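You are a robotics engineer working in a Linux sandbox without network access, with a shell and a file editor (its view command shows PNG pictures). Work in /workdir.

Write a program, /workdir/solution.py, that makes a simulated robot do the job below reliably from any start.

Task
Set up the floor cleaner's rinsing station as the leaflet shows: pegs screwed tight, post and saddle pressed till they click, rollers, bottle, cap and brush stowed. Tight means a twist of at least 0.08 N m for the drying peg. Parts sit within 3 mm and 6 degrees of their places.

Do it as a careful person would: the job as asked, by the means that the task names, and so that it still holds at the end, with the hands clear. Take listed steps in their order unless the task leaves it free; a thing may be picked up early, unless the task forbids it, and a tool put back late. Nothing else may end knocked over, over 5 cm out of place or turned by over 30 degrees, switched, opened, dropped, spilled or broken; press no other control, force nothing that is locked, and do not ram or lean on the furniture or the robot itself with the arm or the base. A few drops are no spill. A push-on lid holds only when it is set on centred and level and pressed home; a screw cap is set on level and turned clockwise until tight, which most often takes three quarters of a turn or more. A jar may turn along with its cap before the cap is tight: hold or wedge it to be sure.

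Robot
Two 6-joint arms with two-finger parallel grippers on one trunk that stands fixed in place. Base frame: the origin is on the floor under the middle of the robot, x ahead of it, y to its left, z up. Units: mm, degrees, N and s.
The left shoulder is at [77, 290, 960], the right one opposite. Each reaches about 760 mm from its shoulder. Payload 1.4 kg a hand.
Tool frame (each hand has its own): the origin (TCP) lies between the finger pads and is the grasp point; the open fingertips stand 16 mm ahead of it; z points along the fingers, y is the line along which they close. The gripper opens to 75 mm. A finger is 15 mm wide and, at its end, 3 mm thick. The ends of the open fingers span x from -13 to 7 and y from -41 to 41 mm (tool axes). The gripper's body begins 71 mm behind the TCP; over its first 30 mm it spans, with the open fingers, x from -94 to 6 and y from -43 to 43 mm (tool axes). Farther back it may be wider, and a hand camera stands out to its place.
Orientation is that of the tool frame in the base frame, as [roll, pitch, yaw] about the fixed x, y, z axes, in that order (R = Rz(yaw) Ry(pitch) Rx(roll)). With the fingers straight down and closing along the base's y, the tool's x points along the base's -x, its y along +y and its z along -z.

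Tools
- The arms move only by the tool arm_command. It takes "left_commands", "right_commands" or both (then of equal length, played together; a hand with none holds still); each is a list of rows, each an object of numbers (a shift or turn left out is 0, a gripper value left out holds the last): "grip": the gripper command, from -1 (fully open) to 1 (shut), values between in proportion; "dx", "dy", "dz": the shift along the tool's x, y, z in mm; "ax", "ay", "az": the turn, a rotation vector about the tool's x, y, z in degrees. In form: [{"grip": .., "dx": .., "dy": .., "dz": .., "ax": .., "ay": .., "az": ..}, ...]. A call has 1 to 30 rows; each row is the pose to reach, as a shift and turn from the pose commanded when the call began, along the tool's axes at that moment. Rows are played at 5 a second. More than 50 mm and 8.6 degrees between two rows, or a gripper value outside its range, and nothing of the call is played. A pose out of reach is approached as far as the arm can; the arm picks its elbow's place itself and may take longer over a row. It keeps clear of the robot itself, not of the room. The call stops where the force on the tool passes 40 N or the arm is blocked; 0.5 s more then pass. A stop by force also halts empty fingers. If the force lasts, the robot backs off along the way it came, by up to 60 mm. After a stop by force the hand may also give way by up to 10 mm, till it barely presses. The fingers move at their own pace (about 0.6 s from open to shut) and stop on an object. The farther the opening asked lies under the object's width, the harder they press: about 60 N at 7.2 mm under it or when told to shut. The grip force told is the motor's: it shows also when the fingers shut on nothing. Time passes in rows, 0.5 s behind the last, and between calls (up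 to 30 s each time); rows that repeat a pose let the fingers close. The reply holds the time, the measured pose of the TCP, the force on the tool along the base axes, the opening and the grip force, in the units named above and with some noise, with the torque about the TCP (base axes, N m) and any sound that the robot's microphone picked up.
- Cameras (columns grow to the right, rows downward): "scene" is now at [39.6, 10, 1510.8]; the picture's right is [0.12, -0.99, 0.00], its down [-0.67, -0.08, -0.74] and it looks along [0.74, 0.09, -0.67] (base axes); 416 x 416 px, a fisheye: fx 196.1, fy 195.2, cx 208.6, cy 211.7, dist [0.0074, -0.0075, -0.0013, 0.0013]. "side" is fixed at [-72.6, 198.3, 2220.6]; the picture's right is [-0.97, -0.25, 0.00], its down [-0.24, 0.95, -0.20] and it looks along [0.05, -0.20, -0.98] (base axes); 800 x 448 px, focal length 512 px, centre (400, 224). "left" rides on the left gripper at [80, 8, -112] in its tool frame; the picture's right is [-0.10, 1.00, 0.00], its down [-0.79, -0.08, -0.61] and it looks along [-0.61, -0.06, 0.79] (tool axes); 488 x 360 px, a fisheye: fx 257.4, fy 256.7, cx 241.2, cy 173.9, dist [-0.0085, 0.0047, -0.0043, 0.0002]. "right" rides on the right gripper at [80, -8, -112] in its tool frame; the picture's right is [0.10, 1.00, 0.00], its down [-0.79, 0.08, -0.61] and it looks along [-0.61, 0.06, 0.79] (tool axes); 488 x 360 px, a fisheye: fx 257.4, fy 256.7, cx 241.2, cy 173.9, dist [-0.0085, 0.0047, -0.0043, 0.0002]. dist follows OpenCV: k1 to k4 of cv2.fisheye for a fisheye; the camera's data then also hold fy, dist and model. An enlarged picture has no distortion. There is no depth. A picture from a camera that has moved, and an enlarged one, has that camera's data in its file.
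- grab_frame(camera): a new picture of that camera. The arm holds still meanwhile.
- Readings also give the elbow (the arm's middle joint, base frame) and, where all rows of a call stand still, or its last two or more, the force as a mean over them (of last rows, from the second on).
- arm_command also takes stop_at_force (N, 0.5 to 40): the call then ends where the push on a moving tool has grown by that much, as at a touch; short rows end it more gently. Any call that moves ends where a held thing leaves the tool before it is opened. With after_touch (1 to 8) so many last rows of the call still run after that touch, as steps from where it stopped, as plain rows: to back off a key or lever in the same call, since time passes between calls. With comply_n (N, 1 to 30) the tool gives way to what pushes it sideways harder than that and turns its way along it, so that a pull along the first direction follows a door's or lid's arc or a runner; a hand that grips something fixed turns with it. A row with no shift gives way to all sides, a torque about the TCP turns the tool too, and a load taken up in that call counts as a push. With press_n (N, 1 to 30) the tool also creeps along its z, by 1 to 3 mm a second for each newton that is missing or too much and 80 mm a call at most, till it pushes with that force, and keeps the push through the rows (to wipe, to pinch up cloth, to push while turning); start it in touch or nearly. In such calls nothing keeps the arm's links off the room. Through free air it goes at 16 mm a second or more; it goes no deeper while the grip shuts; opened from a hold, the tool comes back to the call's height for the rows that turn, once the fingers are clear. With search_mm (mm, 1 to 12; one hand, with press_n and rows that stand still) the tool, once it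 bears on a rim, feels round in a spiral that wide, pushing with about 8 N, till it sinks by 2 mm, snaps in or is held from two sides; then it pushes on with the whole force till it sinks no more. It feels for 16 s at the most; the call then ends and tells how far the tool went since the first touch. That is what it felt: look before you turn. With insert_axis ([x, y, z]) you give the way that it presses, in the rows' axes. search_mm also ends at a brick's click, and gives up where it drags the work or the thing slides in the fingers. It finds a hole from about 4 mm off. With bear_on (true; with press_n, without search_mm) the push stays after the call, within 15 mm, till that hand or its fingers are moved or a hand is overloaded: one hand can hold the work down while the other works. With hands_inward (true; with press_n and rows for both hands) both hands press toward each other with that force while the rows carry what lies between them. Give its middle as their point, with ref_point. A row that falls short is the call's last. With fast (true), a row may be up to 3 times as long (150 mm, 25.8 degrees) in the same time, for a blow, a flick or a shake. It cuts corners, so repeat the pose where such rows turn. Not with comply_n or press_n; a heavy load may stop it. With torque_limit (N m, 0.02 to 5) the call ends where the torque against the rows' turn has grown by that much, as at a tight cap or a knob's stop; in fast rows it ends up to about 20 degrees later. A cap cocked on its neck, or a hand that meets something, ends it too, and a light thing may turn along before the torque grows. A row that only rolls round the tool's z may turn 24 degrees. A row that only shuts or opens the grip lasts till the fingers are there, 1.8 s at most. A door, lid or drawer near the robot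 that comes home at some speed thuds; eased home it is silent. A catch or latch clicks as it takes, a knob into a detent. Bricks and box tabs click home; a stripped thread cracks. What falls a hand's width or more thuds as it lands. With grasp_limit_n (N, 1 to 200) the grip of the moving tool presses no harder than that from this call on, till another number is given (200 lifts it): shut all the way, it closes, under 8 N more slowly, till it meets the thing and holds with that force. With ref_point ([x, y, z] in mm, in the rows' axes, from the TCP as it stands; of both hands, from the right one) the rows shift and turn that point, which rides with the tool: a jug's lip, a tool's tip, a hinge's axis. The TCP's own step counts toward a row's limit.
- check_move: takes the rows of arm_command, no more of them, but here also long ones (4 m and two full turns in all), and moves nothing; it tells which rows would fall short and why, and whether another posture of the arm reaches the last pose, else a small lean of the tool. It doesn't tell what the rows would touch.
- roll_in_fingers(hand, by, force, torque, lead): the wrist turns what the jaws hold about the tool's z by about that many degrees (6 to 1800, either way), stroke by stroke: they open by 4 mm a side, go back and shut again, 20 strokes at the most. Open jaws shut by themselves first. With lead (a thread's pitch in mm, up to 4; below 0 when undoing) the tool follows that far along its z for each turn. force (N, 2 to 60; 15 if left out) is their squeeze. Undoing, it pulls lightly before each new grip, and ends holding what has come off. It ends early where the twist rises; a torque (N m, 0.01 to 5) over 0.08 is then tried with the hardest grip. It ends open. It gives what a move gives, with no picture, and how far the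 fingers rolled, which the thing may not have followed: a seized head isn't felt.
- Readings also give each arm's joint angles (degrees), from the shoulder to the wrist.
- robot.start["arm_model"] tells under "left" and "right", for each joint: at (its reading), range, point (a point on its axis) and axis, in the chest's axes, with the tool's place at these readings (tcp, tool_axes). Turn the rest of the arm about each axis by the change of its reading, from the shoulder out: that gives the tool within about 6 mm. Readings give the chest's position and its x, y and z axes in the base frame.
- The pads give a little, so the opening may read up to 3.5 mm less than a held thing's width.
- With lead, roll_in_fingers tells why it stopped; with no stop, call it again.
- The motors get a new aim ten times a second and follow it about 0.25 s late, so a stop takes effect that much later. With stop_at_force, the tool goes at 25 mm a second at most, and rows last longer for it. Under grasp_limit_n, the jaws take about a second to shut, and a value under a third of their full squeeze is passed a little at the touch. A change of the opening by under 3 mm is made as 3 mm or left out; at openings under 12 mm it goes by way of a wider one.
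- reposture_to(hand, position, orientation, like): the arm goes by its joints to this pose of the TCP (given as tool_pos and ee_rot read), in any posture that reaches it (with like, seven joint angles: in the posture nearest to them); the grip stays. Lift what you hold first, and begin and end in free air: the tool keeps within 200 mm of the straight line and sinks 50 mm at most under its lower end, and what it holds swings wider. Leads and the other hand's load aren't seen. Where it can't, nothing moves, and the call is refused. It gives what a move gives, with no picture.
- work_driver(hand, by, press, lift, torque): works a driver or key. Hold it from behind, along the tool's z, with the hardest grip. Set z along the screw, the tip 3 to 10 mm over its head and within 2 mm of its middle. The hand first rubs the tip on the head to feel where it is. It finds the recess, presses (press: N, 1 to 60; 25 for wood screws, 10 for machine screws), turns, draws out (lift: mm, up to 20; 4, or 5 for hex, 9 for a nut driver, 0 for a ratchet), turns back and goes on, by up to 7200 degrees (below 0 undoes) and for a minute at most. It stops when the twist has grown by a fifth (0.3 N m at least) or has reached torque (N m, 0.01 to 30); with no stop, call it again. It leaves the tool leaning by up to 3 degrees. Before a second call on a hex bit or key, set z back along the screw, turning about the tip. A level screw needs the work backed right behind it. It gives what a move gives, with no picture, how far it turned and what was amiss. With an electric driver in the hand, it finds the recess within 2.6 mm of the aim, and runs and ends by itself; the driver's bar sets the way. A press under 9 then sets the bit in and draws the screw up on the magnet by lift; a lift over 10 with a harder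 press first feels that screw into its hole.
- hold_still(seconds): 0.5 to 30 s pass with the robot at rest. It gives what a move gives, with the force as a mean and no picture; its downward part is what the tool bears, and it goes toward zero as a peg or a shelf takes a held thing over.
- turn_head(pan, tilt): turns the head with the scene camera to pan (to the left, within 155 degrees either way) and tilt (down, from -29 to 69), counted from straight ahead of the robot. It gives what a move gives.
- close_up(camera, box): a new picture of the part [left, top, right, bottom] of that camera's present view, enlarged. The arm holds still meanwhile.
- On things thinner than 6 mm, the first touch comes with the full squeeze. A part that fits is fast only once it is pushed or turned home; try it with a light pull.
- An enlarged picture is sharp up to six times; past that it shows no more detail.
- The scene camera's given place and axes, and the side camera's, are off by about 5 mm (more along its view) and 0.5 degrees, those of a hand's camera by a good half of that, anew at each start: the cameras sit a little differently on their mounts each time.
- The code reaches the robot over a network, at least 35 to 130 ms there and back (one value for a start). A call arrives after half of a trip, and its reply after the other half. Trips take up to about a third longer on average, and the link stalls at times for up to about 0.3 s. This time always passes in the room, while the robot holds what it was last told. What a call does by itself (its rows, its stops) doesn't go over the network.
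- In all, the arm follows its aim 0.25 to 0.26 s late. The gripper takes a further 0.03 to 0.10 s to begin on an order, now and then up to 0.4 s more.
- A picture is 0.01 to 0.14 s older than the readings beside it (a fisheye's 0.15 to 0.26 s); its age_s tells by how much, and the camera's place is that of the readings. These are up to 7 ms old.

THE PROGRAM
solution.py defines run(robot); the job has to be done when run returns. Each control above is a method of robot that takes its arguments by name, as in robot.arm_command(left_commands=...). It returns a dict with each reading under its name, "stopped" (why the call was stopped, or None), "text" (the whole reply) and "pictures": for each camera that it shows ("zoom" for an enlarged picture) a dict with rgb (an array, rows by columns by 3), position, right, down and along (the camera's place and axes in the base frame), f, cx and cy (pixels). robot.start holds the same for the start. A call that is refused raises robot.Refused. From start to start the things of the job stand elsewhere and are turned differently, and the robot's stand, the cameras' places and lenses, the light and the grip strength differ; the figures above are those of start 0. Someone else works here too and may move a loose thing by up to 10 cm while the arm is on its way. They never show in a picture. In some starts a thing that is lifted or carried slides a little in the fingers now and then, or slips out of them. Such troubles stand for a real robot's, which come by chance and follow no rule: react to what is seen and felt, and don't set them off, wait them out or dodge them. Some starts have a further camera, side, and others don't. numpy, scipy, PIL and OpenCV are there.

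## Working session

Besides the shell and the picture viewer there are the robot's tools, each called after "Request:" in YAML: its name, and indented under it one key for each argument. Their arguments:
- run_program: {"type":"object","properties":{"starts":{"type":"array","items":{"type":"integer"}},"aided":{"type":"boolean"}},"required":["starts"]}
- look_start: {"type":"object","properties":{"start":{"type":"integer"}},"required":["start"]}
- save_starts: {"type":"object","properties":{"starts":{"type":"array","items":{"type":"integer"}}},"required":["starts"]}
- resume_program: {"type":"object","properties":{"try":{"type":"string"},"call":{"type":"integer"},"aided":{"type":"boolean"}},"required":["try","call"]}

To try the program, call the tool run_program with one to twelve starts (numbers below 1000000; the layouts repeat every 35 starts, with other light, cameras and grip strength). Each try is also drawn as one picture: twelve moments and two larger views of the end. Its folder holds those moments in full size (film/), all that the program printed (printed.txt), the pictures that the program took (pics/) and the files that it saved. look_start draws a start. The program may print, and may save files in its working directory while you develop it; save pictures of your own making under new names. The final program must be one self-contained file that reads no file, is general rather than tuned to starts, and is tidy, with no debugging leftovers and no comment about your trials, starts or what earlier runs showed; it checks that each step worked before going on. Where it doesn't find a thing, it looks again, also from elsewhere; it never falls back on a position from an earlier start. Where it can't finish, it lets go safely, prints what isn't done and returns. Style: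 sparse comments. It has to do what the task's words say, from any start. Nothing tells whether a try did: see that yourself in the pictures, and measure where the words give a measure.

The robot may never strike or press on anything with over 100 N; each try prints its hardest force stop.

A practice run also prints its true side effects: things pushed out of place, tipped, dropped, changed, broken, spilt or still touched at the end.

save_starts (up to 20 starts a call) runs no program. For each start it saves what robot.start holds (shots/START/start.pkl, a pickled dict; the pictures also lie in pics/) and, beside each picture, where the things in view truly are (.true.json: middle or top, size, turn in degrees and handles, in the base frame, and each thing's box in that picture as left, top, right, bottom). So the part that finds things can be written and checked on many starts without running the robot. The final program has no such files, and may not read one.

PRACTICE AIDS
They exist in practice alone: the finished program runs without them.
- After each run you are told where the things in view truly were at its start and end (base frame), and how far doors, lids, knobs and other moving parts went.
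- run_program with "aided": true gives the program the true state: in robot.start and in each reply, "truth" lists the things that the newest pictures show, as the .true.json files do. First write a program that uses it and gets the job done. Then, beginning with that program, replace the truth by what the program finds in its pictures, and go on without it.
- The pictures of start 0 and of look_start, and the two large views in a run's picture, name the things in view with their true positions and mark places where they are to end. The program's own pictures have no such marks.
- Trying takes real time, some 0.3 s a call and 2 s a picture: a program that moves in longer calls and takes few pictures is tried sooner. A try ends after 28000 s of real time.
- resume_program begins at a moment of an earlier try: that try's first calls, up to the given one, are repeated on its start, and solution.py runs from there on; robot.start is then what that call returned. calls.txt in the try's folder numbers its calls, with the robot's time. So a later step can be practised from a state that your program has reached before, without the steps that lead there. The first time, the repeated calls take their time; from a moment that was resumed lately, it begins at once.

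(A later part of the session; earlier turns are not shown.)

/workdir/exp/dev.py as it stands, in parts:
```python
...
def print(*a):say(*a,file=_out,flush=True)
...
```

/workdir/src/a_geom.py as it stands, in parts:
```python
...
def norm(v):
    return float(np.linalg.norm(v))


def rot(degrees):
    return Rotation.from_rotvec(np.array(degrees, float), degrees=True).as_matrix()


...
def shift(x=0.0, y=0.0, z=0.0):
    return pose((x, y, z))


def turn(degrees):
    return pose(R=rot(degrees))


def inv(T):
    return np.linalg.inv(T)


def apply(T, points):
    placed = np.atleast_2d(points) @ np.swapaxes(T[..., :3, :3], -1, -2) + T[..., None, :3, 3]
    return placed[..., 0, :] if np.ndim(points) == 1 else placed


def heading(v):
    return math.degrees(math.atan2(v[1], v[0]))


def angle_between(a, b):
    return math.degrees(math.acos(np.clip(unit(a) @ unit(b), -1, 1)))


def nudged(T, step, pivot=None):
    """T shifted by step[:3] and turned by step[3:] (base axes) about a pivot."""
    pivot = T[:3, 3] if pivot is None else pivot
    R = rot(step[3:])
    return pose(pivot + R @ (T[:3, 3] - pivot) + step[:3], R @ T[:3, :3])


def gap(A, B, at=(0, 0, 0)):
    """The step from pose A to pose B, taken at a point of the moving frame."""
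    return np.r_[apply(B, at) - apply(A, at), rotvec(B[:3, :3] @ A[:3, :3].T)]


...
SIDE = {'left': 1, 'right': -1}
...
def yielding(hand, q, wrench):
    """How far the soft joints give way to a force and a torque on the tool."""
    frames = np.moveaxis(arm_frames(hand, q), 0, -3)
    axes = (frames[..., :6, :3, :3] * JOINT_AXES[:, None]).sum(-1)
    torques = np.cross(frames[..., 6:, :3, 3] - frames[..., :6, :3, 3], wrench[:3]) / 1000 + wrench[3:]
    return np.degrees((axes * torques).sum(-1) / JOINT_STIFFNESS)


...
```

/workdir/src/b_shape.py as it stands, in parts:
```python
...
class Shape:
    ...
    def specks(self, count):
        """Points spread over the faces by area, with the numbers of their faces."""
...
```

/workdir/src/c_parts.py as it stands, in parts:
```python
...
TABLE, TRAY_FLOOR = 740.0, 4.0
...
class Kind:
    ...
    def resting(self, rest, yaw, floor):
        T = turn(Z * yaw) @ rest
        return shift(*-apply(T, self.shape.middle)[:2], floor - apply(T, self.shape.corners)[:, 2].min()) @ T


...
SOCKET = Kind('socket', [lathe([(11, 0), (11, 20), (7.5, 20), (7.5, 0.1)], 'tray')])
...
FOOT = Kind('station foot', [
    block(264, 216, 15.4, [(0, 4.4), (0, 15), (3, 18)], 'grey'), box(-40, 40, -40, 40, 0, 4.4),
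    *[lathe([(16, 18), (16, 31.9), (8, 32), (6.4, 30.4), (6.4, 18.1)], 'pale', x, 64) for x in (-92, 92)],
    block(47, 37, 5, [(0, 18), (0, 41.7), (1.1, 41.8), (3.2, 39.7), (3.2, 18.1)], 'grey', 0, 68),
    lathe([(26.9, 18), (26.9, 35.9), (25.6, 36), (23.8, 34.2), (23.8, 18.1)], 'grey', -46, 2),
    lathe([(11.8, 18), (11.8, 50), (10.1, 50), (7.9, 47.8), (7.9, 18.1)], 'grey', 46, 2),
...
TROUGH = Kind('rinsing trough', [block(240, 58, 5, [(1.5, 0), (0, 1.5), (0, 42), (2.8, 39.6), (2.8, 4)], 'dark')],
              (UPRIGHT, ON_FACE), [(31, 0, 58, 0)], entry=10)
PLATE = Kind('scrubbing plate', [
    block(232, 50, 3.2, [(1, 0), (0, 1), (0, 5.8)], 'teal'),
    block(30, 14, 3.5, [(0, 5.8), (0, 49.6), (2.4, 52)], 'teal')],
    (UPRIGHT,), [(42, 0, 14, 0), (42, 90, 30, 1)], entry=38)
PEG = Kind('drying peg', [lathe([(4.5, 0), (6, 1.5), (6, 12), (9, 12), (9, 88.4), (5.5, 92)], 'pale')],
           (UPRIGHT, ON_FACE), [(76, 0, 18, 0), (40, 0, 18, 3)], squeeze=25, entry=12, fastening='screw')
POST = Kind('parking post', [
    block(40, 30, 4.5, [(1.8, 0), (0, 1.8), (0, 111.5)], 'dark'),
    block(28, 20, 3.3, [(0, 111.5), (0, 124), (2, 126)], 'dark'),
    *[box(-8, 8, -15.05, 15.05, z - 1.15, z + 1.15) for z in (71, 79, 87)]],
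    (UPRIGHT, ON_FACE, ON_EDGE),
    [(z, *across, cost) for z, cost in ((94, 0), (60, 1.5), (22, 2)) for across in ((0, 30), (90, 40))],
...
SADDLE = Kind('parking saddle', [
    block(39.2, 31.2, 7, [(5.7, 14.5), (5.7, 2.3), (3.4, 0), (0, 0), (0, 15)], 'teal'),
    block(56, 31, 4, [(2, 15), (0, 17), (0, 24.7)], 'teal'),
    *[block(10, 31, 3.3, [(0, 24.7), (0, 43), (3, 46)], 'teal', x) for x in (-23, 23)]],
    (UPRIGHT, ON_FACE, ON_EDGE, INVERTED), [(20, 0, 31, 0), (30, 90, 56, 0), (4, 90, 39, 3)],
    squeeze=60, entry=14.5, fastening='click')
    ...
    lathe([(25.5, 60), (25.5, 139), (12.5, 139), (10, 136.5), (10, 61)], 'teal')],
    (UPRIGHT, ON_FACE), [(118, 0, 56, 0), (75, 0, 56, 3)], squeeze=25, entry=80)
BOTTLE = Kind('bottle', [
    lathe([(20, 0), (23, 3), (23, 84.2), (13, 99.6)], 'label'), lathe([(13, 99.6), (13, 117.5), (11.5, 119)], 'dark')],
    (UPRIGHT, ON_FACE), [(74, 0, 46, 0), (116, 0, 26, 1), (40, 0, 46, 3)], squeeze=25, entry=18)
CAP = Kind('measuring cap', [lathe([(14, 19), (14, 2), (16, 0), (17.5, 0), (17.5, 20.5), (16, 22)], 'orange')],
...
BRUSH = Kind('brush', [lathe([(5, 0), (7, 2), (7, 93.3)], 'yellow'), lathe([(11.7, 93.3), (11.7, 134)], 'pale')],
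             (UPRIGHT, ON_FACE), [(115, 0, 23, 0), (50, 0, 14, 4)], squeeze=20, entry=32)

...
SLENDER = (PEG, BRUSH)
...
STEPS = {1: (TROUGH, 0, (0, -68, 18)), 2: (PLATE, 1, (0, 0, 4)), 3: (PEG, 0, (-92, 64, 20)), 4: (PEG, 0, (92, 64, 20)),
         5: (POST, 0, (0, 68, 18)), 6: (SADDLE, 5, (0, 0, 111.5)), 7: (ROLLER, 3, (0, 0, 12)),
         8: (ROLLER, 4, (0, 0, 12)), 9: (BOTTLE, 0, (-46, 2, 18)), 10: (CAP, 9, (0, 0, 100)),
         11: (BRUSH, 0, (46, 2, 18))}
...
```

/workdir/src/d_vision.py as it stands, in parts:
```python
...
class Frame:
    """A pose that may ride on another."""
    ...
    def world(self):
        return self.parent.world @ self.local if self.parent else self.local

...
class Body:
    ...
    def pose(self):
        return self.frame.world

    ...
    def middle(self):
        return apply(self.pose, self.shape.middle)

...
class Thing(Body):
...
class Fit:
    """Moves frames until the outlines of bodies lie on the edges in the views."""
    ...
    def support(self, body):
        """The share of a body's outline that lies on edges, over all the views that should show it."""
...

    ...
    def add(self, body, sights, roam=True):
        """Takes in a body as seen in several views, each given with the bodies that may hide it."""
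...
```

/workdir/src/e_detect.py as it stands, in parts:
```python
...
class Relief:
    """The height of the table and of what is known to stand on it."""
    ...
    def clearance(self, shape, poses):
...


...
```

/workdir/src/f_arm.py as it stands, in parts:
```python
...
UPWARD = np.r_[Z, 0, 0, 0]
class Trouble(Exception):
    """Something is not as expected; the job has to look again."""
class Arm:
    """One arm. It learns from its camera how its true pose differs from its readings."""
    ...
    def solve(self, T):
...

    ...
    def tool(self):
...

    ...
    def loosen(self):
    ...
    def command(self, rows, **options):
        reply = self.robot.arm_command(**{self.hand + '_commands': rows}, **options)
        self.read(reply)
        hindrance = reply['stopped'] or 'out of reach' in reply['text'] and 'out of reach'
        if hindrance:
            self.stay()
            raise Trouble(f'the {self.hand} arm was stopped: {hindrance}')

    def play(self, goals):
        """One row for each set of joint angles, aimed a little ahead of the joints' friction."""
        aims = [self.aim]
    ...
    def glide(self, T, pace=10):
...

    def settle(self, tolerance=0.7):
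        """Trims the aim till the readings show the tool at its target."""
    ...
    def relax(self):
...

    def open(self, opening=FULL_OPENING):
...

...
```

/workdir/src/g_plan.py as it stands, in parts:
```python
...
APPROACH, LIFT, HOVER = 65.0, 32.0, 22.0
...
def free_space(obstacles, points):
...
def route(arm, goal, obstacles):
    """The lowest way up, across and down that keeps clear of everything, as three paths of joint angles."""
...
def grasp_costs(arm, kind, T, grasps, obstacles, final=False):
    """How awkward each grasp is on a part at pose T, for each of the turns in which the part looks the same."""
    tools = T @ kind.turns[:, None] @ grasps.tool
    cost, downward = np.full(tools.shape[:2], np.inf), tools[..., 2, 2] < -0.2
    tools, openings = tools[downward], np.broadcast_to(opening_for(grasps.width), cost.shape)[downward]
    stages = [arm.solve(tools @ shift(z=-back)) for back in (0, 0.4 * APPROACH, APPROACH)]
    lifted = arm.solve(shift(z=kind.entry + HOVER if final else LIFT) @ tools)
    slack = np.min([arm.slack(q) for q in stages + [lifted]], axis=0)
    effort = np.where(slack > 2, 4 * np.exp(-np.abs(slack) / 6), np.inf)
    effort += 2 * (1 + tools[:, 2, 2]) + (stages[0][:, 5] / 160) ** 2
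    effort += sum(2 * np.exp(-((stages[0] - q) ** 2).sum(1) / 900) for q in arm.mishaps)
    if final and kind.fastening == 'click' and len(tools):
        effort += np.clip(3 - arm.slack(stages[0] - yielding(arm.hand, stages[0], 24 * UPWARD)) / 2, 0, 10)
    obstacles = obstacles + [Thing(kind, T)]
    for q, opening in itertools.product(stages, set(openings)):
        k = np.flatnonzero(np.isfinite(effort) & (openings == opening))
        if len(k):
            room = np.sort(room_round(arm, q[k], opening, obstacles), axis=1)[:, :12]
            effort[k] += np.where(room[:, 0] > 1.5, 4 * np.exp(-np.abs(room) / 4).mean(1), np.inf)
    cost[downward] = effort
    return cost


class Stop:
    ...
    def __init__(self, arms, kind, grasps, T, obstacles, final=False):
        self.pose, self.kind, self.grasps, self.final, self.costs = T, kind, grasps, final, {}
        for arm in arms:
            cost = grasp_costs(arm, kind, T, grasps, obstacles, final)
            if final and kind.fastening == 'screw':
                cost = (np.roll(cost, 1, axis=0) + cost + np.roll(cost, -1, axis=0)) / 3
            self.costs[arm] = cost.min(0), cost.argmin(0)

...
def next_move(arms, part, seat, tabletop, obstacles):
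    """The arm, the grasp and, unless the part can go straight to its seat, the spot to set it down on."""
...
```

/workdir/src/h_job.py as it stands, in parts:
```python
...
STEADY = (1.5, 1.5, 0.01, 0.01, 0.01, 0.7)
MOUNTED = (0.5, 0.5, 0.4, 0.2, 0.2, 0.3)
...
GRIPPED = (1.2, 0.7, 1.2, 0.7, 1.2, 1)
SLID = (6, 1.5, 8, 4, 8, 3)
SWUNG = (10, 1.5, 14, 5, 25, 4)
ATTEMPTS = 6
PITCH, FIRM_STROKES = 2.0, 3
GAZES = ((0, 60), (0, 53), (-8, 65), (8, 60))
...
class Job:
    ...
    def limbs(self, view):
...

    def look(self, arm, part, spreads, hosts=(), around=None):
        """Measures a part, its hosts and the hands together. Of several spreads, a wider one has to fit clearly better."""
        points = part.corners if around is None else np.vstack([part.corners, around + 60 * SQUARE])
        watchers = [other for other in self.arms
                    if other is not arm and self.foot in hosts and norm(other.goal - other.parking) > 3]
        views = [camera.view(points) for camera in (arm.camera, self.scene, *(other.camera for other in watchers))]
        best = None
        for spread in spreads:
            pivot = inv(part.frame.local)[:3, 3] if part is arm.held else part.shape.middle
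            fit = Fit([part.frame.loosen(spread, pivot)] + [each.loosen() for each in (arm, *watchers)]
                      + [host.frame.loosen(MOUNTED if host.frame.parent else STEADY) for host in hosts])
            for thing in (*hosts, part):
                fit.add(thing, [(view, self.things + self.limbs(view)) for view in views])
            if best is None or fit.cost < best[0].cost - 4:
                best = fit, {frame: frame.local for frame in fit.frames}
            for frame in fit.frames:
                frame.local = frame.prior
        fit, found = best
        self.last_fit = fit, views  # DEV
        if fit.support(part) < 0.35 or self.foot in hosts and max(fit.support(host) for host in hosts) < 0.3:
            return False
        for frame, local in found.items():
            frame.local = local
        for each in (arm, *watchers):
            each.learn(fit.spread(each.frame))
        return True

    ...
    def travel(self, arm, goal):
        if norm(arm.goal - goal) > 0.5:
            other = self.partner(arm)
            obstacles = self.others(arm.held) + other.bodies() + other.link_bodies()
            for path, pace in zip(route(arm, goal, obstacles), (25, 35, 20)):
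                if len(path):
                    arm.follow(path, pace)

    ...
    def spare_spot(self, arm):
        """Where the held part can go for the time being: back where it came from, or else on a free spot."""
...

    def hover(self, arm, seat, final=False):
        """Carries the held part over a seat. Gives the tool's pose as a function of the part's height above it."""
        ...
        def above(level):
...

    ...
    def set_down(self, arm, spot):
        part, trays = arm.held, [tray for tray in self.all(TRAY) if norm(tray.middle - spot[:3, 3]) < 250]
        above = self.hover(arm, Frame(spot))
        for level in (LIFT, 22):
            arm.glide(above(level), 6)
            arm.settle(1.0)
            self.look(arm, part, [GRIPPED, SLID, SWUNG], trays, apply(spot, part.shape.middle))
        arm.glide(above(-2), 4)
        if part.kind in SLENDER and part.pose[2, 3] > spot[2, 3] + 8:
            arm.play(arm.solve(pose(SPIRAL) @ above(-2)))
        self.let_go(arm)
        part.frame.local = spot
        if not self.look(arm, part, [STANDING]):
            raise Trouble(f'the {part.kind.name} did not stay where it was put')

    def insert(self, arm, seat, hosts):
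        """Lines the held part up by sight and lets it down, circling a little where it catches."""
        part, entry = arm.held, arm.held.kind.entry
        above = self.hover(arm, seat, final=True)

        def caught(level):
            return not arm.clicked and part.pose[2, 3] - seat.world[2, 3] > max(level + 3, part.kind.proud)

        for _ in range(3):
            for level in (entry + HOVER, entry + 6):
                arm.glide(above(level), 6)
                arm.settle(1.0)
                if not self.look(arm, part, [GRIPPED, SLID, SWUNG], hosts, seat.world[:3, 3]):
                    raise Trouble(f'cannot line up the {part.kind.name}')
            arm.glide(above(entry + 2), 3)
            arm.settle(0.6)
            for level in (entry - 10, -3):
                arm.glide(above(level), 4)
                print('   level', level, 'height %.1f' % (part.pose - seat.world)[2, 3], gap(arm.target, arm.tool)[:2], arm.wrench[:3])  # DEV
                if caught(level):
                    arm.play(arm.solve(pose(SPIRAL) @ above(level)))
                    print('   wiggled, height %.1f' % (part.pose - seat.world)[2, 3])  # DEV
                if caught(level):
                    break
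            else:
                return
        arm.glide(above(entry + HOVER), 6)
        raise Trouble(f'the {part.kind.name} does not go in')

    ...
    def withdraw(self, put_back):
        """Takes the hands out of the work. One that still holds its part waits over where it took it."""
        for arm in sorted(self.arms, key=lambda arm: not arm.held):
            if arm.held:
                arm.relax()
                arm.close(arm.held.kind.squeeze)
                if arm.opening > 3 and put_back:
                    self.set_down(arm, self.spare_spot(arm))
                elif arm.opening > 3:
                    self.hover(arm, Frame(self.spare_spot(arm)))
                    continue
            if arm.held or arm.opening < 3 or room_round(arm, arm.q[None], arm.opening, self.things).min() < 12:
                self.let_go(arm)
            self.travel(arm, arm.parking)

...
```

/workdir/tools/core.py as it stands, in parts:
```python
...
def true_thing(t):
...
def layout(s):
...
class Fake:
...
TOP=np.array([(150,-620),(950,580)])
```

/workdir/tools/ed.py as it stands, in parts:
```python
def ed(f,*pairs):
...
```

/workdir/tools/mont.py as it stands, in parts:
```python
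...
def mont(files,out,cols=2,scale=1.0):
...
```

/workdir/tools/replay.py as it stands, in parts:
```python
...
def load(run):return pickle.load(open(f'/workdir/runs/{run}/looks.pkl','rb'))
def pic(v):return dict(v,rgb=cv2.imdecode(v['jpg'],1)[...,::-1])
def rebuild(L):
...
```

View /workdir/v/a.png

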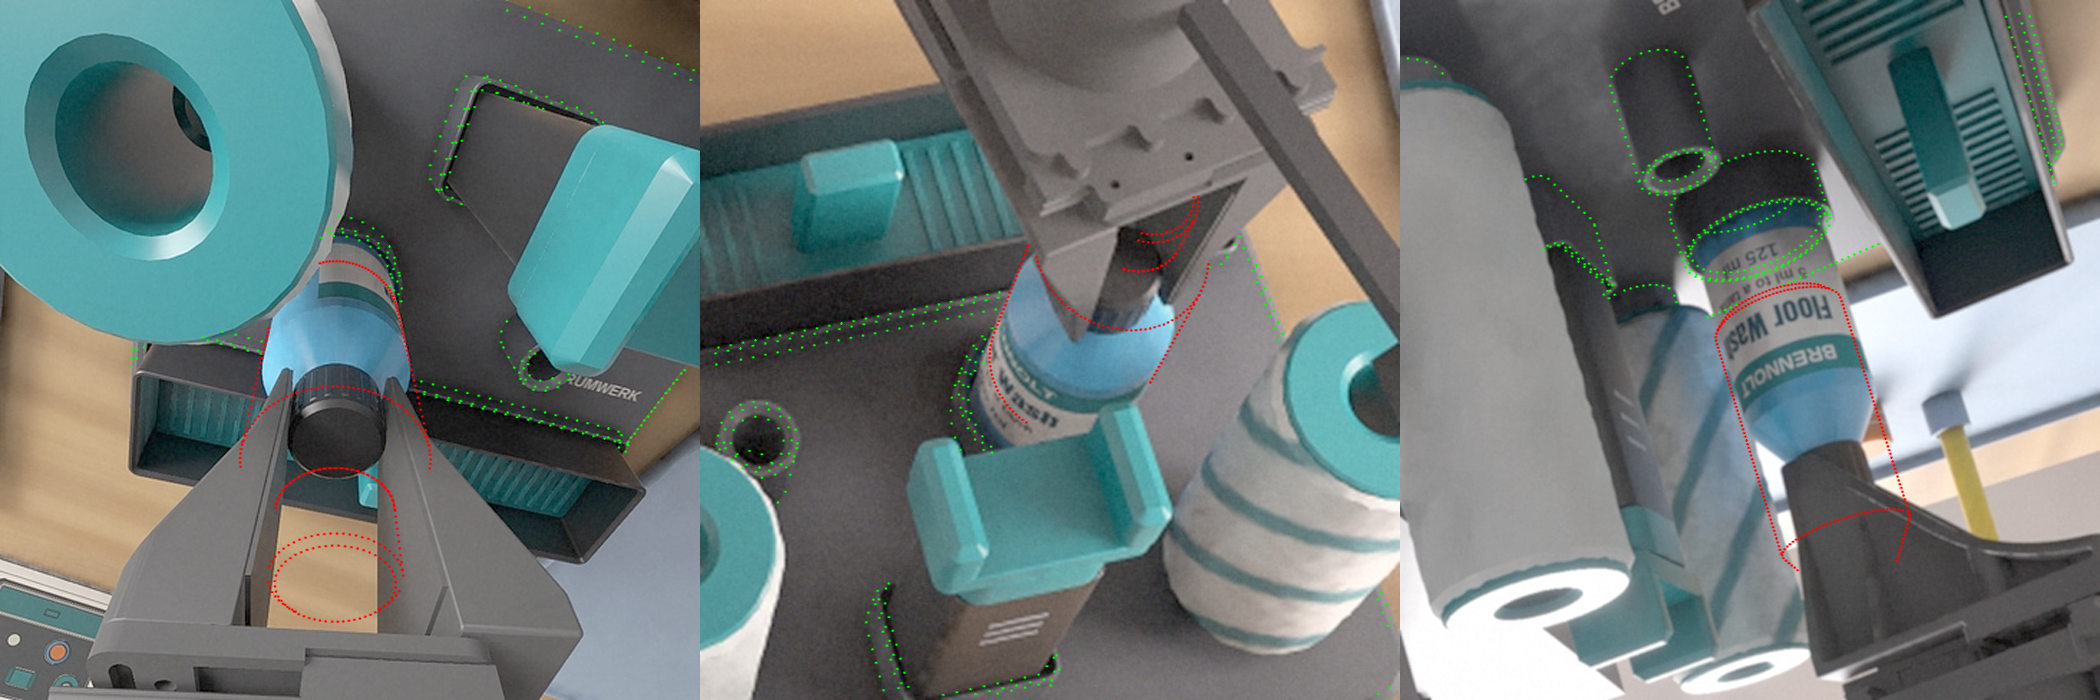

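```bash
cd /workdir && awk '/^STEP 4/,/Looking again/' runs/019_start75/dev.txt | cut -c1-150 | head -40; awk '/^DROP bottle/,/VERDICT/' runs/019_start77/dev.txt | grep -v "confirm\|level" | cut -c1-130 | head -40; grep "find.*bottle" runs/019_start51/dev.txt | tail -2
```

```text
STEP 4 drying peg 397
 look27 [402] t682 l peg ok peH77 peS74 d [-0.4, 1.2, 0.1, -0.3, -0.0, 0.1] arm [-1.4, 1.1, 0.8] 0.4 host [] cpu0.2
  grasp left lean 12  [-11.28   4.1   37.  ] 18.0 16.8
 look28 [418] t700 l peg* ok trH71 trS73 peH72 peS58 d [-1.0, 0.2, -0.8, -0.1, 0.1, -0.3] arm [1.1, -2.3, -0.8] 0.9 host [0.6] cpu0.4
 look29 [421] t701 l peg* ok trH75 trS73 peH71 peS58 d [0.0, -0.0, -0.1, -0.1, 0.1, 0.0] arm [0.2, 0.1, 0.4] 0.1 host [0.4] cpu0.3
 look30 [426] t707 l peg ok peH75 peS70 d [-1.6, 0.1, -0.2, -0.2, -0.0, 0.8] arm [-1.2, -0.7, -0.1] 0.4 host [] cpu0.1
 look31 [430] t710 l peg ok peH78 peS71 d [-0.0, -0.0, 0.0, -0.0, -0.0, 0.0] arm [2.4, -0.2, -0.5] 0.2 host [] cpu0.1
  grasp left lean 31  [-7.92  2.88 77.4 ] 18.0 16.8
 look32 [446] t731 l peg* ok foH77 foS61 foW60 peH71 peS58 peW69 d [1.6, -0.0, 1.3, 0.2, -0.1, -0.7] arm [-0.0, 0.0, 1.0] 0.3 host [0.4] cpu0.7
 look33 [451] t734 l peg* ok foH75 foS62 foW59 peH64 peS62 peW72 d [-0.1, 0.1, -0.1, 0.0, -0.1, 0.1] arm [1.4, 1.9, 0.1] 0.3 host [0.2] cpu0.8
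   level 2 height 10.1 [ 1.02 -1.13] [-1.6  2.   4.6]
   wiggled, height 6.3
   level -3 height 5.7 [ 1.16 -2.9 ] [ 2.5 -0.5  1.5]
   stroke 972 False 0 twist 0.05 0.22 [ 1.9 -0.9  4.  -0.5 -0.1  1.1] [ 0.6 -0.8 -0.5] 16.8 25.0 
   stroke 892 False 0 twist 0.09 0.19 [ 1.9 -1.8  2.5 -1.3 -0.1  0.7] [-6.9 -0.3 -0.1] 17.2 14.5 
   stroke 812 False 0 twist 0.01 0.07 [ 2.9 -2.4  3.  -0.8 -0.4  0.4] [-17.3   5.3   3. ] 17.2 15.4 
   stroke 732 False 0 twist 0.03 0.11 [ 2.4 -2.4  3.5 -1.  -0.4  0.5] [ 1.8 -0.2 -1. ] 17.2 14.4 
   stroke 652 False 0 twist 0.01 0.06 [ 2.5 -2.7  5.3 -0.9 -0.6  0.4] [ 4.7 -0.9  0.4] 17.2 15.3 
   stroke 572 False 0 twist 0.04 0.13 [ 2.7 -1.6  4.6 -0.8 -0.6  0.6] [ 4.3 -2.   0.1] 17.2 14.0 
   stroke 492 False 0 twist 0.11 0.22 [ 2.8 -1.9  4.1 -1.  -0.4  0.7] [-5.9  0.7  0.6] 17.2 9.2 
   stroke 412 False 0 twist 0.12 0.25 [ 2.7 -0.4  2.8 -0.8 -0.6  0.9] [-4.9  0.4 -0.3] 17.2 15.0 
   stroke 332 False 0 twist 0.09 0.19 [ 2.7 -1.6  3.7 -0.9 -0.4  0.7] [-6.7  0.8 -0.1] 17.2 14.3 
   stroke 252 False 0 twist 0.10 0.18 [ 2.8 -1.5  3.  -0.8 -0.4  0.5] [-7.7 -0.8  0.1] 17.2 14.2 
   stroke 172 False 0 twist 0.09 0.17 [ 2.8 -1.2  3.3 -1.  -0.9  0.6] [-5.   0.3 -0.7] 17.2 10.6 
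   stroke 92 False 0 twist 0.04 0.15 [ 2.9 -0.9  3.5 -1.  -0.7  0.7] [-2.8 -0.2 -0.4] 17.6 10.5 
   stroke 12 False 0 twist 0.04 0.16 [ 3.1 -1.2  3.4 -0.8 -0.4  0.8] [ 1.3 -1.1 -0.5] 17.2 14.4 
   stroke -68 False 0 twist 0.10 0.24 [ 2.3 -2.2  3.9 -1.2 -0.3  0.9] [-3.4 -0.5 -1. ] 17.2 13.5 
   stroke -98 True 1 twist 0.52 0.63 [1.7 1.8 3.3 0.3 0.2 0.7] [-5.7  1.8  3.1] 16.8 36.0 
   stroke -128 True 2 twist 0.27 0.35 [ 1.7  1.   4.3 -0.2  0.1  0.6] [-4.   0.2  0.2] 16.8 36.2 
   stroke -158 True 3 twist 0.27 0.41 [ 2.1 -0.8  3.4 -0.   0.1  0.9] [-1.7  0.   0. ] 16.8 36.0 
 look34 [545] t919 l peg NO foH18 foS8 foW19 peH14 peS20 peW54 d [0.0, 0.0, 0.0, 0.0, 0.0, 0.0] arm [-1.1, -1.2, 0.6] 0.4 host [0.0] cpu0.3
   SEATED drying peg True [-0.  0.  0.] [-0.26 -0.06]
Looking again: the drying peg is not home yet
STEP 4 drying peg 563
 look35 [568] t970 l peg ok peH79 peS67 d [-0.2, 0.0, 0.1, -0.1, -0.2, 0.1] arm [0.9, 1.7, 0.2] 0.2 host [] cpu0.1
  grasp left lean 20  [-1.41 -2.44 74.97] 18.0 16.8
   stroke -33 False 0 twist 0.24 0.42 [ 0.6 -0.6  3.2 -0.8  0.1  1.2] [-2.2  0.7 -0.5] 16.8 23.3 
   stroke -63 True 1 twist 0.24 0.53 [ 1.4 -0.8  4.  -0.7 -0.2  1.9] [-0.2 -1.5  1.6] 16.8 34.6 
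   stroke -93 True 2 twist 0.26 0.57 [ 1.7 -1.3  4.4 -0.8 -0.6  2.1] [ 1.2 -1.6  2.1] 16.8 35.5 
   stroke -123 True 3 twist 0.25 0.56 [ 1.8 -1.5  3.6 -0.8 -0.4  2.1] [-1.4  0.3  1.9] 16.8 35.8 
DROP bottle [392. -22. 857.]
Looking again: practice drop
STEP 9 bottle 819
 look57 [831] t1268 r bottle* NO foH46 foS43 foW55 boH16 boS16 boW28 d [0.0, 0.0, 0.0, 0.0, 0.0, 0.0] arm [0.3, 1.5, -0.7] 0.2 hos
Looking again: cannot line up the bottle
 look58 [843] t1282 r bottle* NO trH69 trS60 boH32 boS15 d [0.0, 0.0, 0.0, 0.0, 0.0, 0.0] arm [0.0, 0.0, 0.0] 0.0 host [0.0] cpu0.
 look59 [847] t1284 r bottle* NO trH65 trS62 boH33 boS17 d [0.0, 0.0, 0.0, 0.0, 0.0, 0.0] arm [0.0, 0.0, 0.0] 0.0 host [0.0] cpu0.
 look60 [852] t1290 r bottle NO boH16 boS10 d [0.0, 0.0, 0.0, 0.0, 0.0, 0.0] arm [0.0, 0.0, 0.0] 0.0 host [] cpu0.1
Looking again: the bottle did not stay where it was put
  survey: GONE pla -4/1/22/88 [434. -93. 788.] err 16
  survey: GONE tro 23/14/29/99 [434. -93. 779.] err 16
 find50 [864] 1 scrubbing plate 83/26/57/93 [ 462. -109.  784.] [ 0.01 -0.    1.  ] err 25 cpu1
 find51 [864] 1 rinsing trough 70/29/49/100 [409. -54. 829.] [ 0.06  1.   -0.07] err 68 cpu2
 find52 [864] 1 bottle 108/40/64/100 [ 450. -246.  767.] [-0.36 -0.93  0.  ] err 13 cpu0
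 find53 [866] 2 bottle 120/40/72/100 [ 450. -246.  767.] [-0.36 -0.93  0.  ] err 13 cpu2
 find54 [868] 2 rinsing trough 79/1/61/96 [ 446. -106.  786.] [0.   0.01 1.  ] err 13 cpu3
 find55 [870] 2 rinsing trough 72/-3/58/96 [ 446. -106.  786.] [-0.    0.01  1.  ] err 13 cpu3
 find56 [872] 2 rinsing trough 40/-22/53/88 [ 429. -106.  779.] [0. 0. 1.] err 24 cpu3
 find57 [874] 2 rinsing trough 47/-32/59/95 [ 446. -106.  785.] [-0.01 -0.    1.  ] err 13 cpu3
 find58 [876] 2 rinsing trough 66/-6/60/81 [ 446. -106.  786.] [-0.    0.01  1.  ] err 13 cpu3
 find59 [879] 2 rinsing trough 35/29/45/50 [409. -54. 829.] [ 0.06  1.   -0.07] err 68 cpu3
 find60 [882] 2 rinsing trough 49/-5/50/85 [ 426. -104.  785.] [-0.    0.01  1.  ] err 24 cpu3
 find61 [885] 2 rinsing trough 38/32/37/64 [430. -57. 787.] [ 0.05  1.   -0.01] err 41 cpu3
 find62 [888] 2 rinsing trough 57/32/47/74 [417. -56. 787.] [ 0.05  1.   -0.  ] err 48 cpu3
 find63 [891] 2 scrubbing plate 50/-2/52/95 [ 443. -108.  784.] [ 0. -0.  1.] err 19 cpu2
 find64 [893] 2 scrubbing plate 44/-7/51/100 [ 437. -102.  842.] [-0.01  0.01  1.  ] err 46 cpu2
 find65 [895] 2 scrubbing plate 73/12/58/100 [ 444. -104.  833.] [-0.01 -0.01  1.  ] err 36 cpu2
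STEP 1 rinsing trough 895
Looking again: no way to take the rinsing trough to its place
 find66 [904] 1 rinsing trough 76/61/56/40 [428. -89. 782.] [0.02 0.05 1.  ] err 21 cpu2
 find67 [906] 2 rinsing trough 64/64/51/42 [433. -91. 779.] [-0.01 -0.    1.  ] err 18 cpu3
STEP 1 rinsing trough 906
STEP 2 scrubbing plate 915
 look61 [920] t1435 r plate ok plH48 plS61 d [-3.1, -0.8, 0.3, 0.0, 0.1, 0.6] arm [1.3, -0.9, -1.2] 0.2 host [] cpu0.2
Looking again: the fingers missed the scrubbing plate
  survey: GONE tro 18/11/28/99 [434. -93. 779.] err 16
 find68 [938] 1 scrubbing plate 81/22/57/100 [ 444. -104.  833.] [-0.01 -0.    1.  ] err 36 cpu1
 find69 [938] 1 rinsing trough 68/64/49/44 [431. -89. 779.] [-0.    0.01  1.  ] err 19 cpu1
 find70 [940] 2 scrubbing plate 52/-1/54/100 [ 444. -104.  833.] [-0.01 -0.    1.  ] err 36 cpu2
 find71 [942] 2 scrubbing plate 72/8/59/100 [ 444. -103.  834.] [-0.01  0.03  1.  ] err 37 cpu2
 find61 [913] 1 bottle 105/36/65/99 [ 253. -368.  767.] [-0.99  0.12 -0.  ] err 2 cpu1
 find62 [915] 2 bottle 104/37/64/99 [ 253. -368.  767.] [-0.99  0.12 -0.  ] err 2 cpu2
```

```bash
cd /workdir && sed -n 534,548p runs/019_start75/calls.txt | tr '\n' ';'; ls runs/019_start75/film | tr '\n' ' '; ./py - <<'E'
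import sys;sys.path.insert(0,'/workdir/tools')
from replay import *
LL=load('019_start75');ims=[]
for k in (33,34):
    L=LL[k];job,arm,part,hosts=rebuild(L);print(arm.tool[:3,3],arm.tool[:3,2],arm.opening,[(t['name'],t['centre'],t['yaw']) for t in L['truth'] if 'foot' in t['name']])
    ims+=[cv2.resize(pic(v)['rgb'][...,::-1],(450,450)) for v in L['views']]
mont(ims,'/workdir/v/a.png',3)
E
```

```text
534 906.9 s arm_command;535 908.3 s arm_command;536 910.2 s arm_command;537 911.0 s arm_command;538 912.8 s arm_command;539 914.2 s arm_command;540 916.1 s arm_command;541 917.1 s arm_command;542 918.9 s arm_command;543 919.0 s close_up;544 919.0 s close_up;545 919.1 s close_up;546 920.4 s arm_command;547 922.1 s arm_command;548 927.6 s arm_command;00_0s.png 01_49s.png 02_115s.png 03_177s.png 04_254s.png 05_359s.png 06_560s.png 07_774s.png 08_955s.png 09_1122s.png 10_1389s.png 11_1547s.png [469.66  43.63 856.44] [ 0.34 -0.79 -0.51] 16.8 [('station foot', [413.0, 119.0, 765.0], -88.0)]
[457.66  80.88 876.72] [ 0.06 -0.89 -0.44] 36.8 [('station foot', [409.0, 141.0, 765.0], -87.0)]
```

View /workdir/v/a.png

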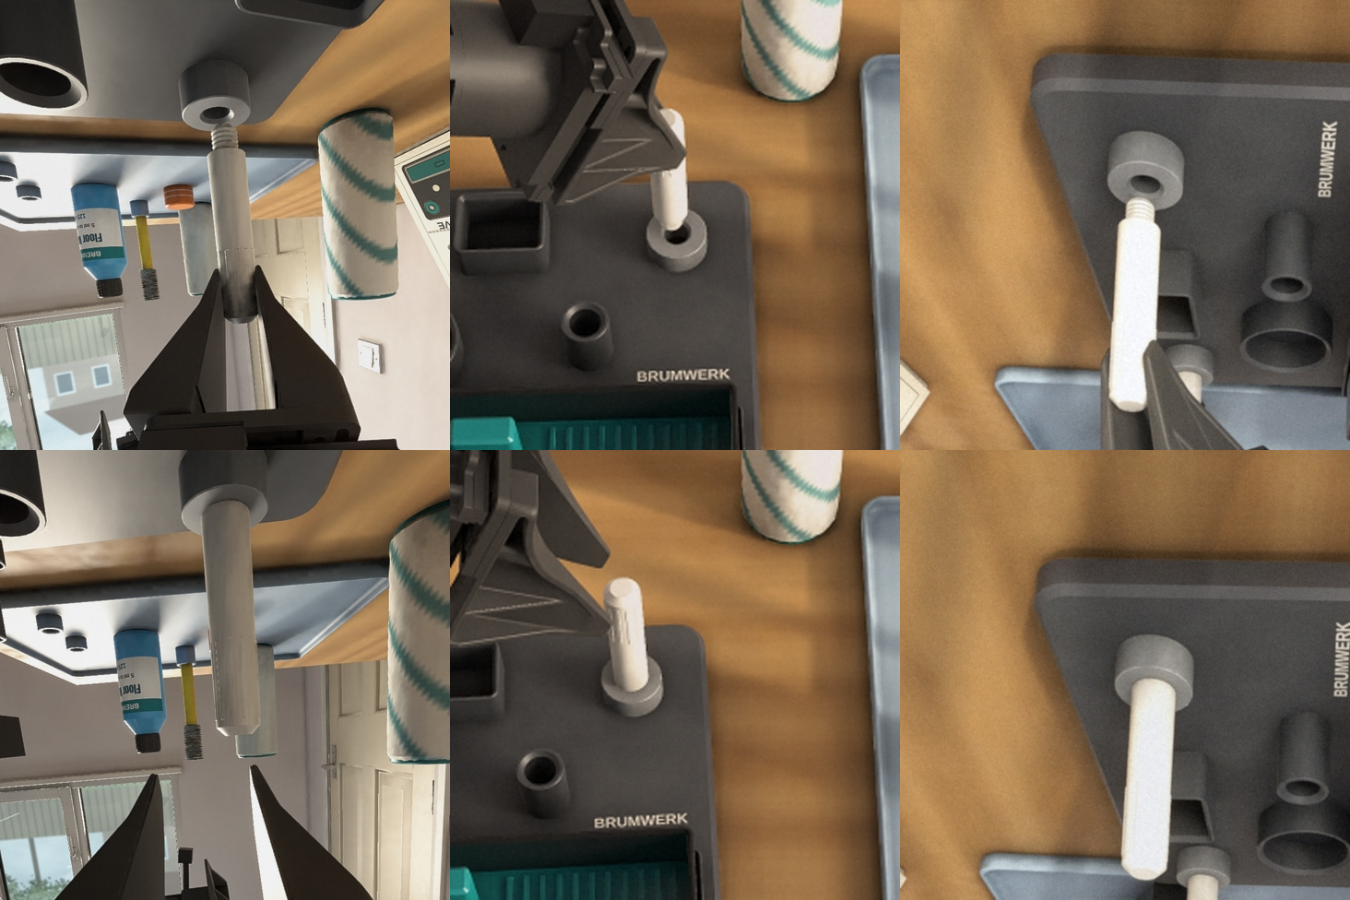

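```bash
cd /workdir && cat > /tmp/e.py <<'E'
import sys;sys.path.insert(0,'/workdir/tools')
from ed import ed
ed('src/g_plan.py',
"""    obstacles = obstacles + [Thing(kind, T)]
""","""    if final and kind.fastening == 'screw':
        effort += 6 * (1 + tools[:, 2, 2])
""",
"cost = grasp_costs(arm, kind, T, grasps, obstacles, final)","cost = grasp_costs(arm, kind, T, grasps, obstacles + [Thing(kind, T)], final)")
ed('src/c_parts.py',
"[(76, 0, 18, 0), (40, 0, 18, 3)], squeeze","[(76, 0, 18, 0), (48, 0, 18, 3), (22, 0, 18, 4)],\n           squeeze",
"(75, 0, 56, 3)]","(75, 0, 56, 3), (25, 0, 56, 5)]",
"(40, 0, 46, 3)]","(45, 0, 46, 3), (15, 0, 46, 5)]",
"(50, 0, 14, 4)]","(70, 0, 14, 4), (25, 0, 14, 5)]")
ed('src/f_arm.py',
"""        reply = self.robot.arm_command(**{self.hand + '_commands': rows}, **options)
""","""        opening, reply = self.opening, self.robot.arm_command(**{self.hand + '_commands': rows}, **options)
""",
"""{hindrance}')
""","""{hindrance}')
        if self.held and 'grip' not in rows[0] and self.opening < opening - 5:
            raise Trouble(f'the {self.held.kind.name} slid in the fingers')
""")
ed('src/h_job.py',
("        best = None\n        for spread in spreads:","        self.last_fit"),
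'''        believed = part.frame.local

        def attempt(start, spread):
            part.frame.local = start
            pivot = inv(start)[:3, 3] if part is arm.held else part.shape.middle
            fit = Fit([part.frame.loosen(spread, pivot)] + [each.loosen() for each in (arm, *watchers)]
                      + [host.frame.loosen(MOUNTED if host.frame.parent else STEADY) for host in hosts])
            for thing in (*hosts, part):
                fit.add(thing, [(view, self.things + self.limbs(view)) for view in views])
            results[fit] = {frame: frame.local for frame in fit.frames}
            for frame in fit.frames:
                frame.local = believed if frame is part.frame else frame.prior
            return fit

        results = {}
        fit = functools.reduce(lambda best, wider: wider if wider.cost < best.cost - 4 else best,
                               [attempt(believed, spread) for spread in spreads])
        if part is arm.held and fit.support(part) < 0.52:
            slid = max((attempt(turn(Y * swing) @ believed @ shift(z=-sink), SWUNG)
                        for sink in (0, 25, 50) for swing in (-60, -20, 20, 60)), key=lambda fit: fit.support(part))
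            fit = slid if slid.support(part) > max(0.48, fit.support(part) + 0.1) else fit
''',
"for frame, local in found.items():","for frame, local in results[fit].items():",
"zip(route(arm, goal, obstacles), (25, 35, 20))","zip(route(arm, goal, obstacles), (15, 22, 8) if arm.held else (25, 30, 15))",
"""                if arm.opening > 3 and put_back:
                    self.set_down(arm, self.spare_spot(arm))
                elif arm.opening > 3:
                    self.hover(arm, Frame(self.spare_spot(arm)))
                    continue
""","""            if arm.held and arm.opening > 3:
                self.look(arm, arm.held, IN_HAND)
                if not put_back:
                    self.hover(arm, Frame(self.spare_spot(arm)))
                    continue
                self.set_down(arm, self.spare_spot(arm))
""",
"ATTEMPTS = 6\n","IN_HAND = (GRIPPED, SLID, SWUNG)\nATTEMPTS = 6\n",
"[GRIPPED, SLID, SWUNG], trays","IN_HAND, trays","[GRIPPED, SLID, SWUNG], hosts","IN_HAND, hosts")
E
./py /tmp/e.py; ./py tools/replay.py 019_start47 65;./py tools/replay.py 018_start47 61; ./py tools/replay.py 019_start77 58 57
cat > exp/e8.py <<'E'

# ---- insertion strategies
_insert=Job.insert;_r=np.random.default_rng(5)
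def strat(arm,T,name):
    k=np.arange(18)
    if name=='old':
        return arm.play(arm.solve(pose(np.array([rot(Z*60*i)@X*min(1+i/4,17-i) for i in k]))@T))
    N,R,W={'f3':(3,3.5,0),'f6':(6,2.0,1.2),'f3w':(3,2.0,1.2)}[name]
    amp=np.minimum(np.minimum(0.4+k/12,(17-k)/4),1);T=shift(z=arm.tool[2,3]-T[2,3]-3)@T
    P=np.array([nudged(T,np.r_[rot(Z*75*i)@X*R*a,0,0,W*a*math.sin(i*0.8)*(not arm.held.kind.round)]) for i,a in zip(k,amp)])
    arm.play(arm.solve(P)+np.outer(np.minimum((k+1)/5,1),yielding(arm.hand,arm.q,-N*UPWARD)))
    arm.relax()
def insert(self,arm,seat,hosts):
    part,entry=arm.held,arm.held.kind.entry
    if part.kind in (TROUGH,PLATE,POST,SADDLE) and not getattr(part,'tried',0) or part.kind is PEG and 3 not in self.placed:
        part.tried=1;above=self.hover(arm,seat,final=True);h=lambda:(part.pose-seat.world)[2,3]
        arm.glide(above(entry+HOVER),6);arm.settle(1.0);self.look(arm,part,IN_HAND,hosts,seat.world[:3,3])
        for rep in range(3):
            off=rot(Z*_r.uniform(0,360))@X*1.3
            for name in _r.permutation(['old','f3','f6','f3w']):
                if arm.clicked:return
                arm.glide(above(entry+6),6);arm.settle(1.0);b=part.frame.local;fb=self.foot.pose;self.look(arm,part,IN_HAND,hosts,seat.world[:3,3])
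                d=gap(b,part.frame.local);print('  AFTER slid %.1f %.1f foot %.1f'%(norm(d[:3]),norm(d[3:]),norm(gap(fb,self.foot.pose)[:3])))
                arm.glide(pose(off)@above(entry+2),3);arm.settle(0.6);arm.glide(pose(off)@above(entry-10),4);h0=h()
                strat(arm,arm.target,name);h1=h();self.look(arm,part,IN_HAND,hosts,seat.world[:3,3])
                print('TRIAL',part.kind.name.split()[-1],name,'%.1f %.1f %.1f'%(entry-h0,entry-h1,entry-h()),'tilt %.1f'%angle_between(part.pose[:3,2],Z),arm.sounds)
                if not arm.clicked:arm.glide(above(h()),4)
        if arm.clicked:return
        arm.glide(above(entry+HOVER),6)
    _insert(self,arm,seat,hosts)
Job.insert=insert
for s in range(7,12):del STEPS[s]
SPIRAL=SPIRAL*(1,1,0)
E
tools/build.sh exp/dev.py exp/t2.py exp/e8.py
cat > tools/tumble.py <<'E'
from core import *
rng=np.random.default_rng(int(sys.argv[1]));names=sys.argv[3:]
for it in range(int(sys.argv[2])):
    s=rng.integers(20);th=layout(s);R=Fake(s);arms=[Arm(R,h) for h in SIDE];t0=time.time()
    th+=[Thing(SOCKET,pose(t.pose[:3,3])) for t in th if t.kind in SLENDER]
    done={0:[t for t in th if t.kind is FOOT][0]};N=rng.choice([n for n in STEPS if not names or STEPS[n][0].name.split()[-1] in names])
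    for n,(kind,host,off) in STEPS.items():
        seat=done[host].pose@pose(off);c=[t for t in th if t.kind is kind and t not in done.values()]
        if not c:c=[Thing(kind,seat)];th+=c
        p=c[0]
        if n==N:break
        p.frame.local=seat;done[n]=p
    oth=[t for t in th if t is not p];rel=Relief(oth)
    for _ in range(300):
        xy=p.middle[:2]+rng.normal(size=2)*45+(rng.random()<.3)*rng.random()*(seat[:2,3]-p.middle[:2]);ri=rng.integers(min(1,len(kind.rests)-1),len(kind.rests))
        yaw=rng.uniform(0,360) if N>2 else heading(p.pose[:3,0])+rng.normal()*25
        T=shift(*xy)@kind.resting(kind.rests[ri],yaw,TABLE);T=shift(z=-rel.clearance(kind.shape,T))@T
        low=apply(T,kind.shape.corners)[:,2].min()
        if xy[0]>200 and (low<745 or 757<low<759) and free_space(oth,apply(T,kind.shape.specks(500)[0])).min()>-.5:break
    else:continue
    p.frame.local=T;o=''
    for k in range(5):
        try:arm,g,spot=next_move(arms,p,seat,TOP,oth)
        except Trouble as e:o+='FAIL';pickle.dump((s,[(t.kind.name,t.pose) for t in oth],kind.name,p.pose,seat),open(f'/tmp/fail_{sys.argv[1]}_{it}.pkl','wb'));break
        o+=f"{arm.hand[0].upper()}{angle_between(-Z,(p.pose@g.tool)[:3,2]):.0f}"+('r' if g.rolled else '')+('>' if spot is not None else '')
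        if spot is None:break
        p.frame.local=spot
    else:o+='LOOP'
    print(it,s,kind.name.split()[-1],ri,xy.round(),round(yaw),round(low),o,'%.0fs'%(time.time()-t0),flush=True)
E
(./py tools/tumble.py 1 110 > /tmp/t1.txt 2>&1 &); (./py tools/tumble.py 2 110 > /tmp/t2.txt 2>&1 &)
```

```text
65 bottle True [0.54, 0.48, 0.53, 0.7, 0.56, 0.62] was [-1.32 -8.1  43.73] now [-0.6  -8.57 -0.53] 3.8s
61 roller True [0.61, 0.33, 0.55, 0.77, 0.52, 0.47, 0.74, 0.47] was [-15.04 -13.91  25.78] now [ -2.15 -16.17  -0.56] 1.2s
58 bottle True [0.67, 0.61, 0.66, 0.55] was [-21.67 -54.84   7.  ] now [ -3.59 -13.36   0.41] 1.8s
57 bottle True [0.36, 0.43, 0.52, 0.69, 0.56, 0.57] was [-25.47  26.6    3.83] now [ -5.69 -12.68  -0.51] 3.9s
```

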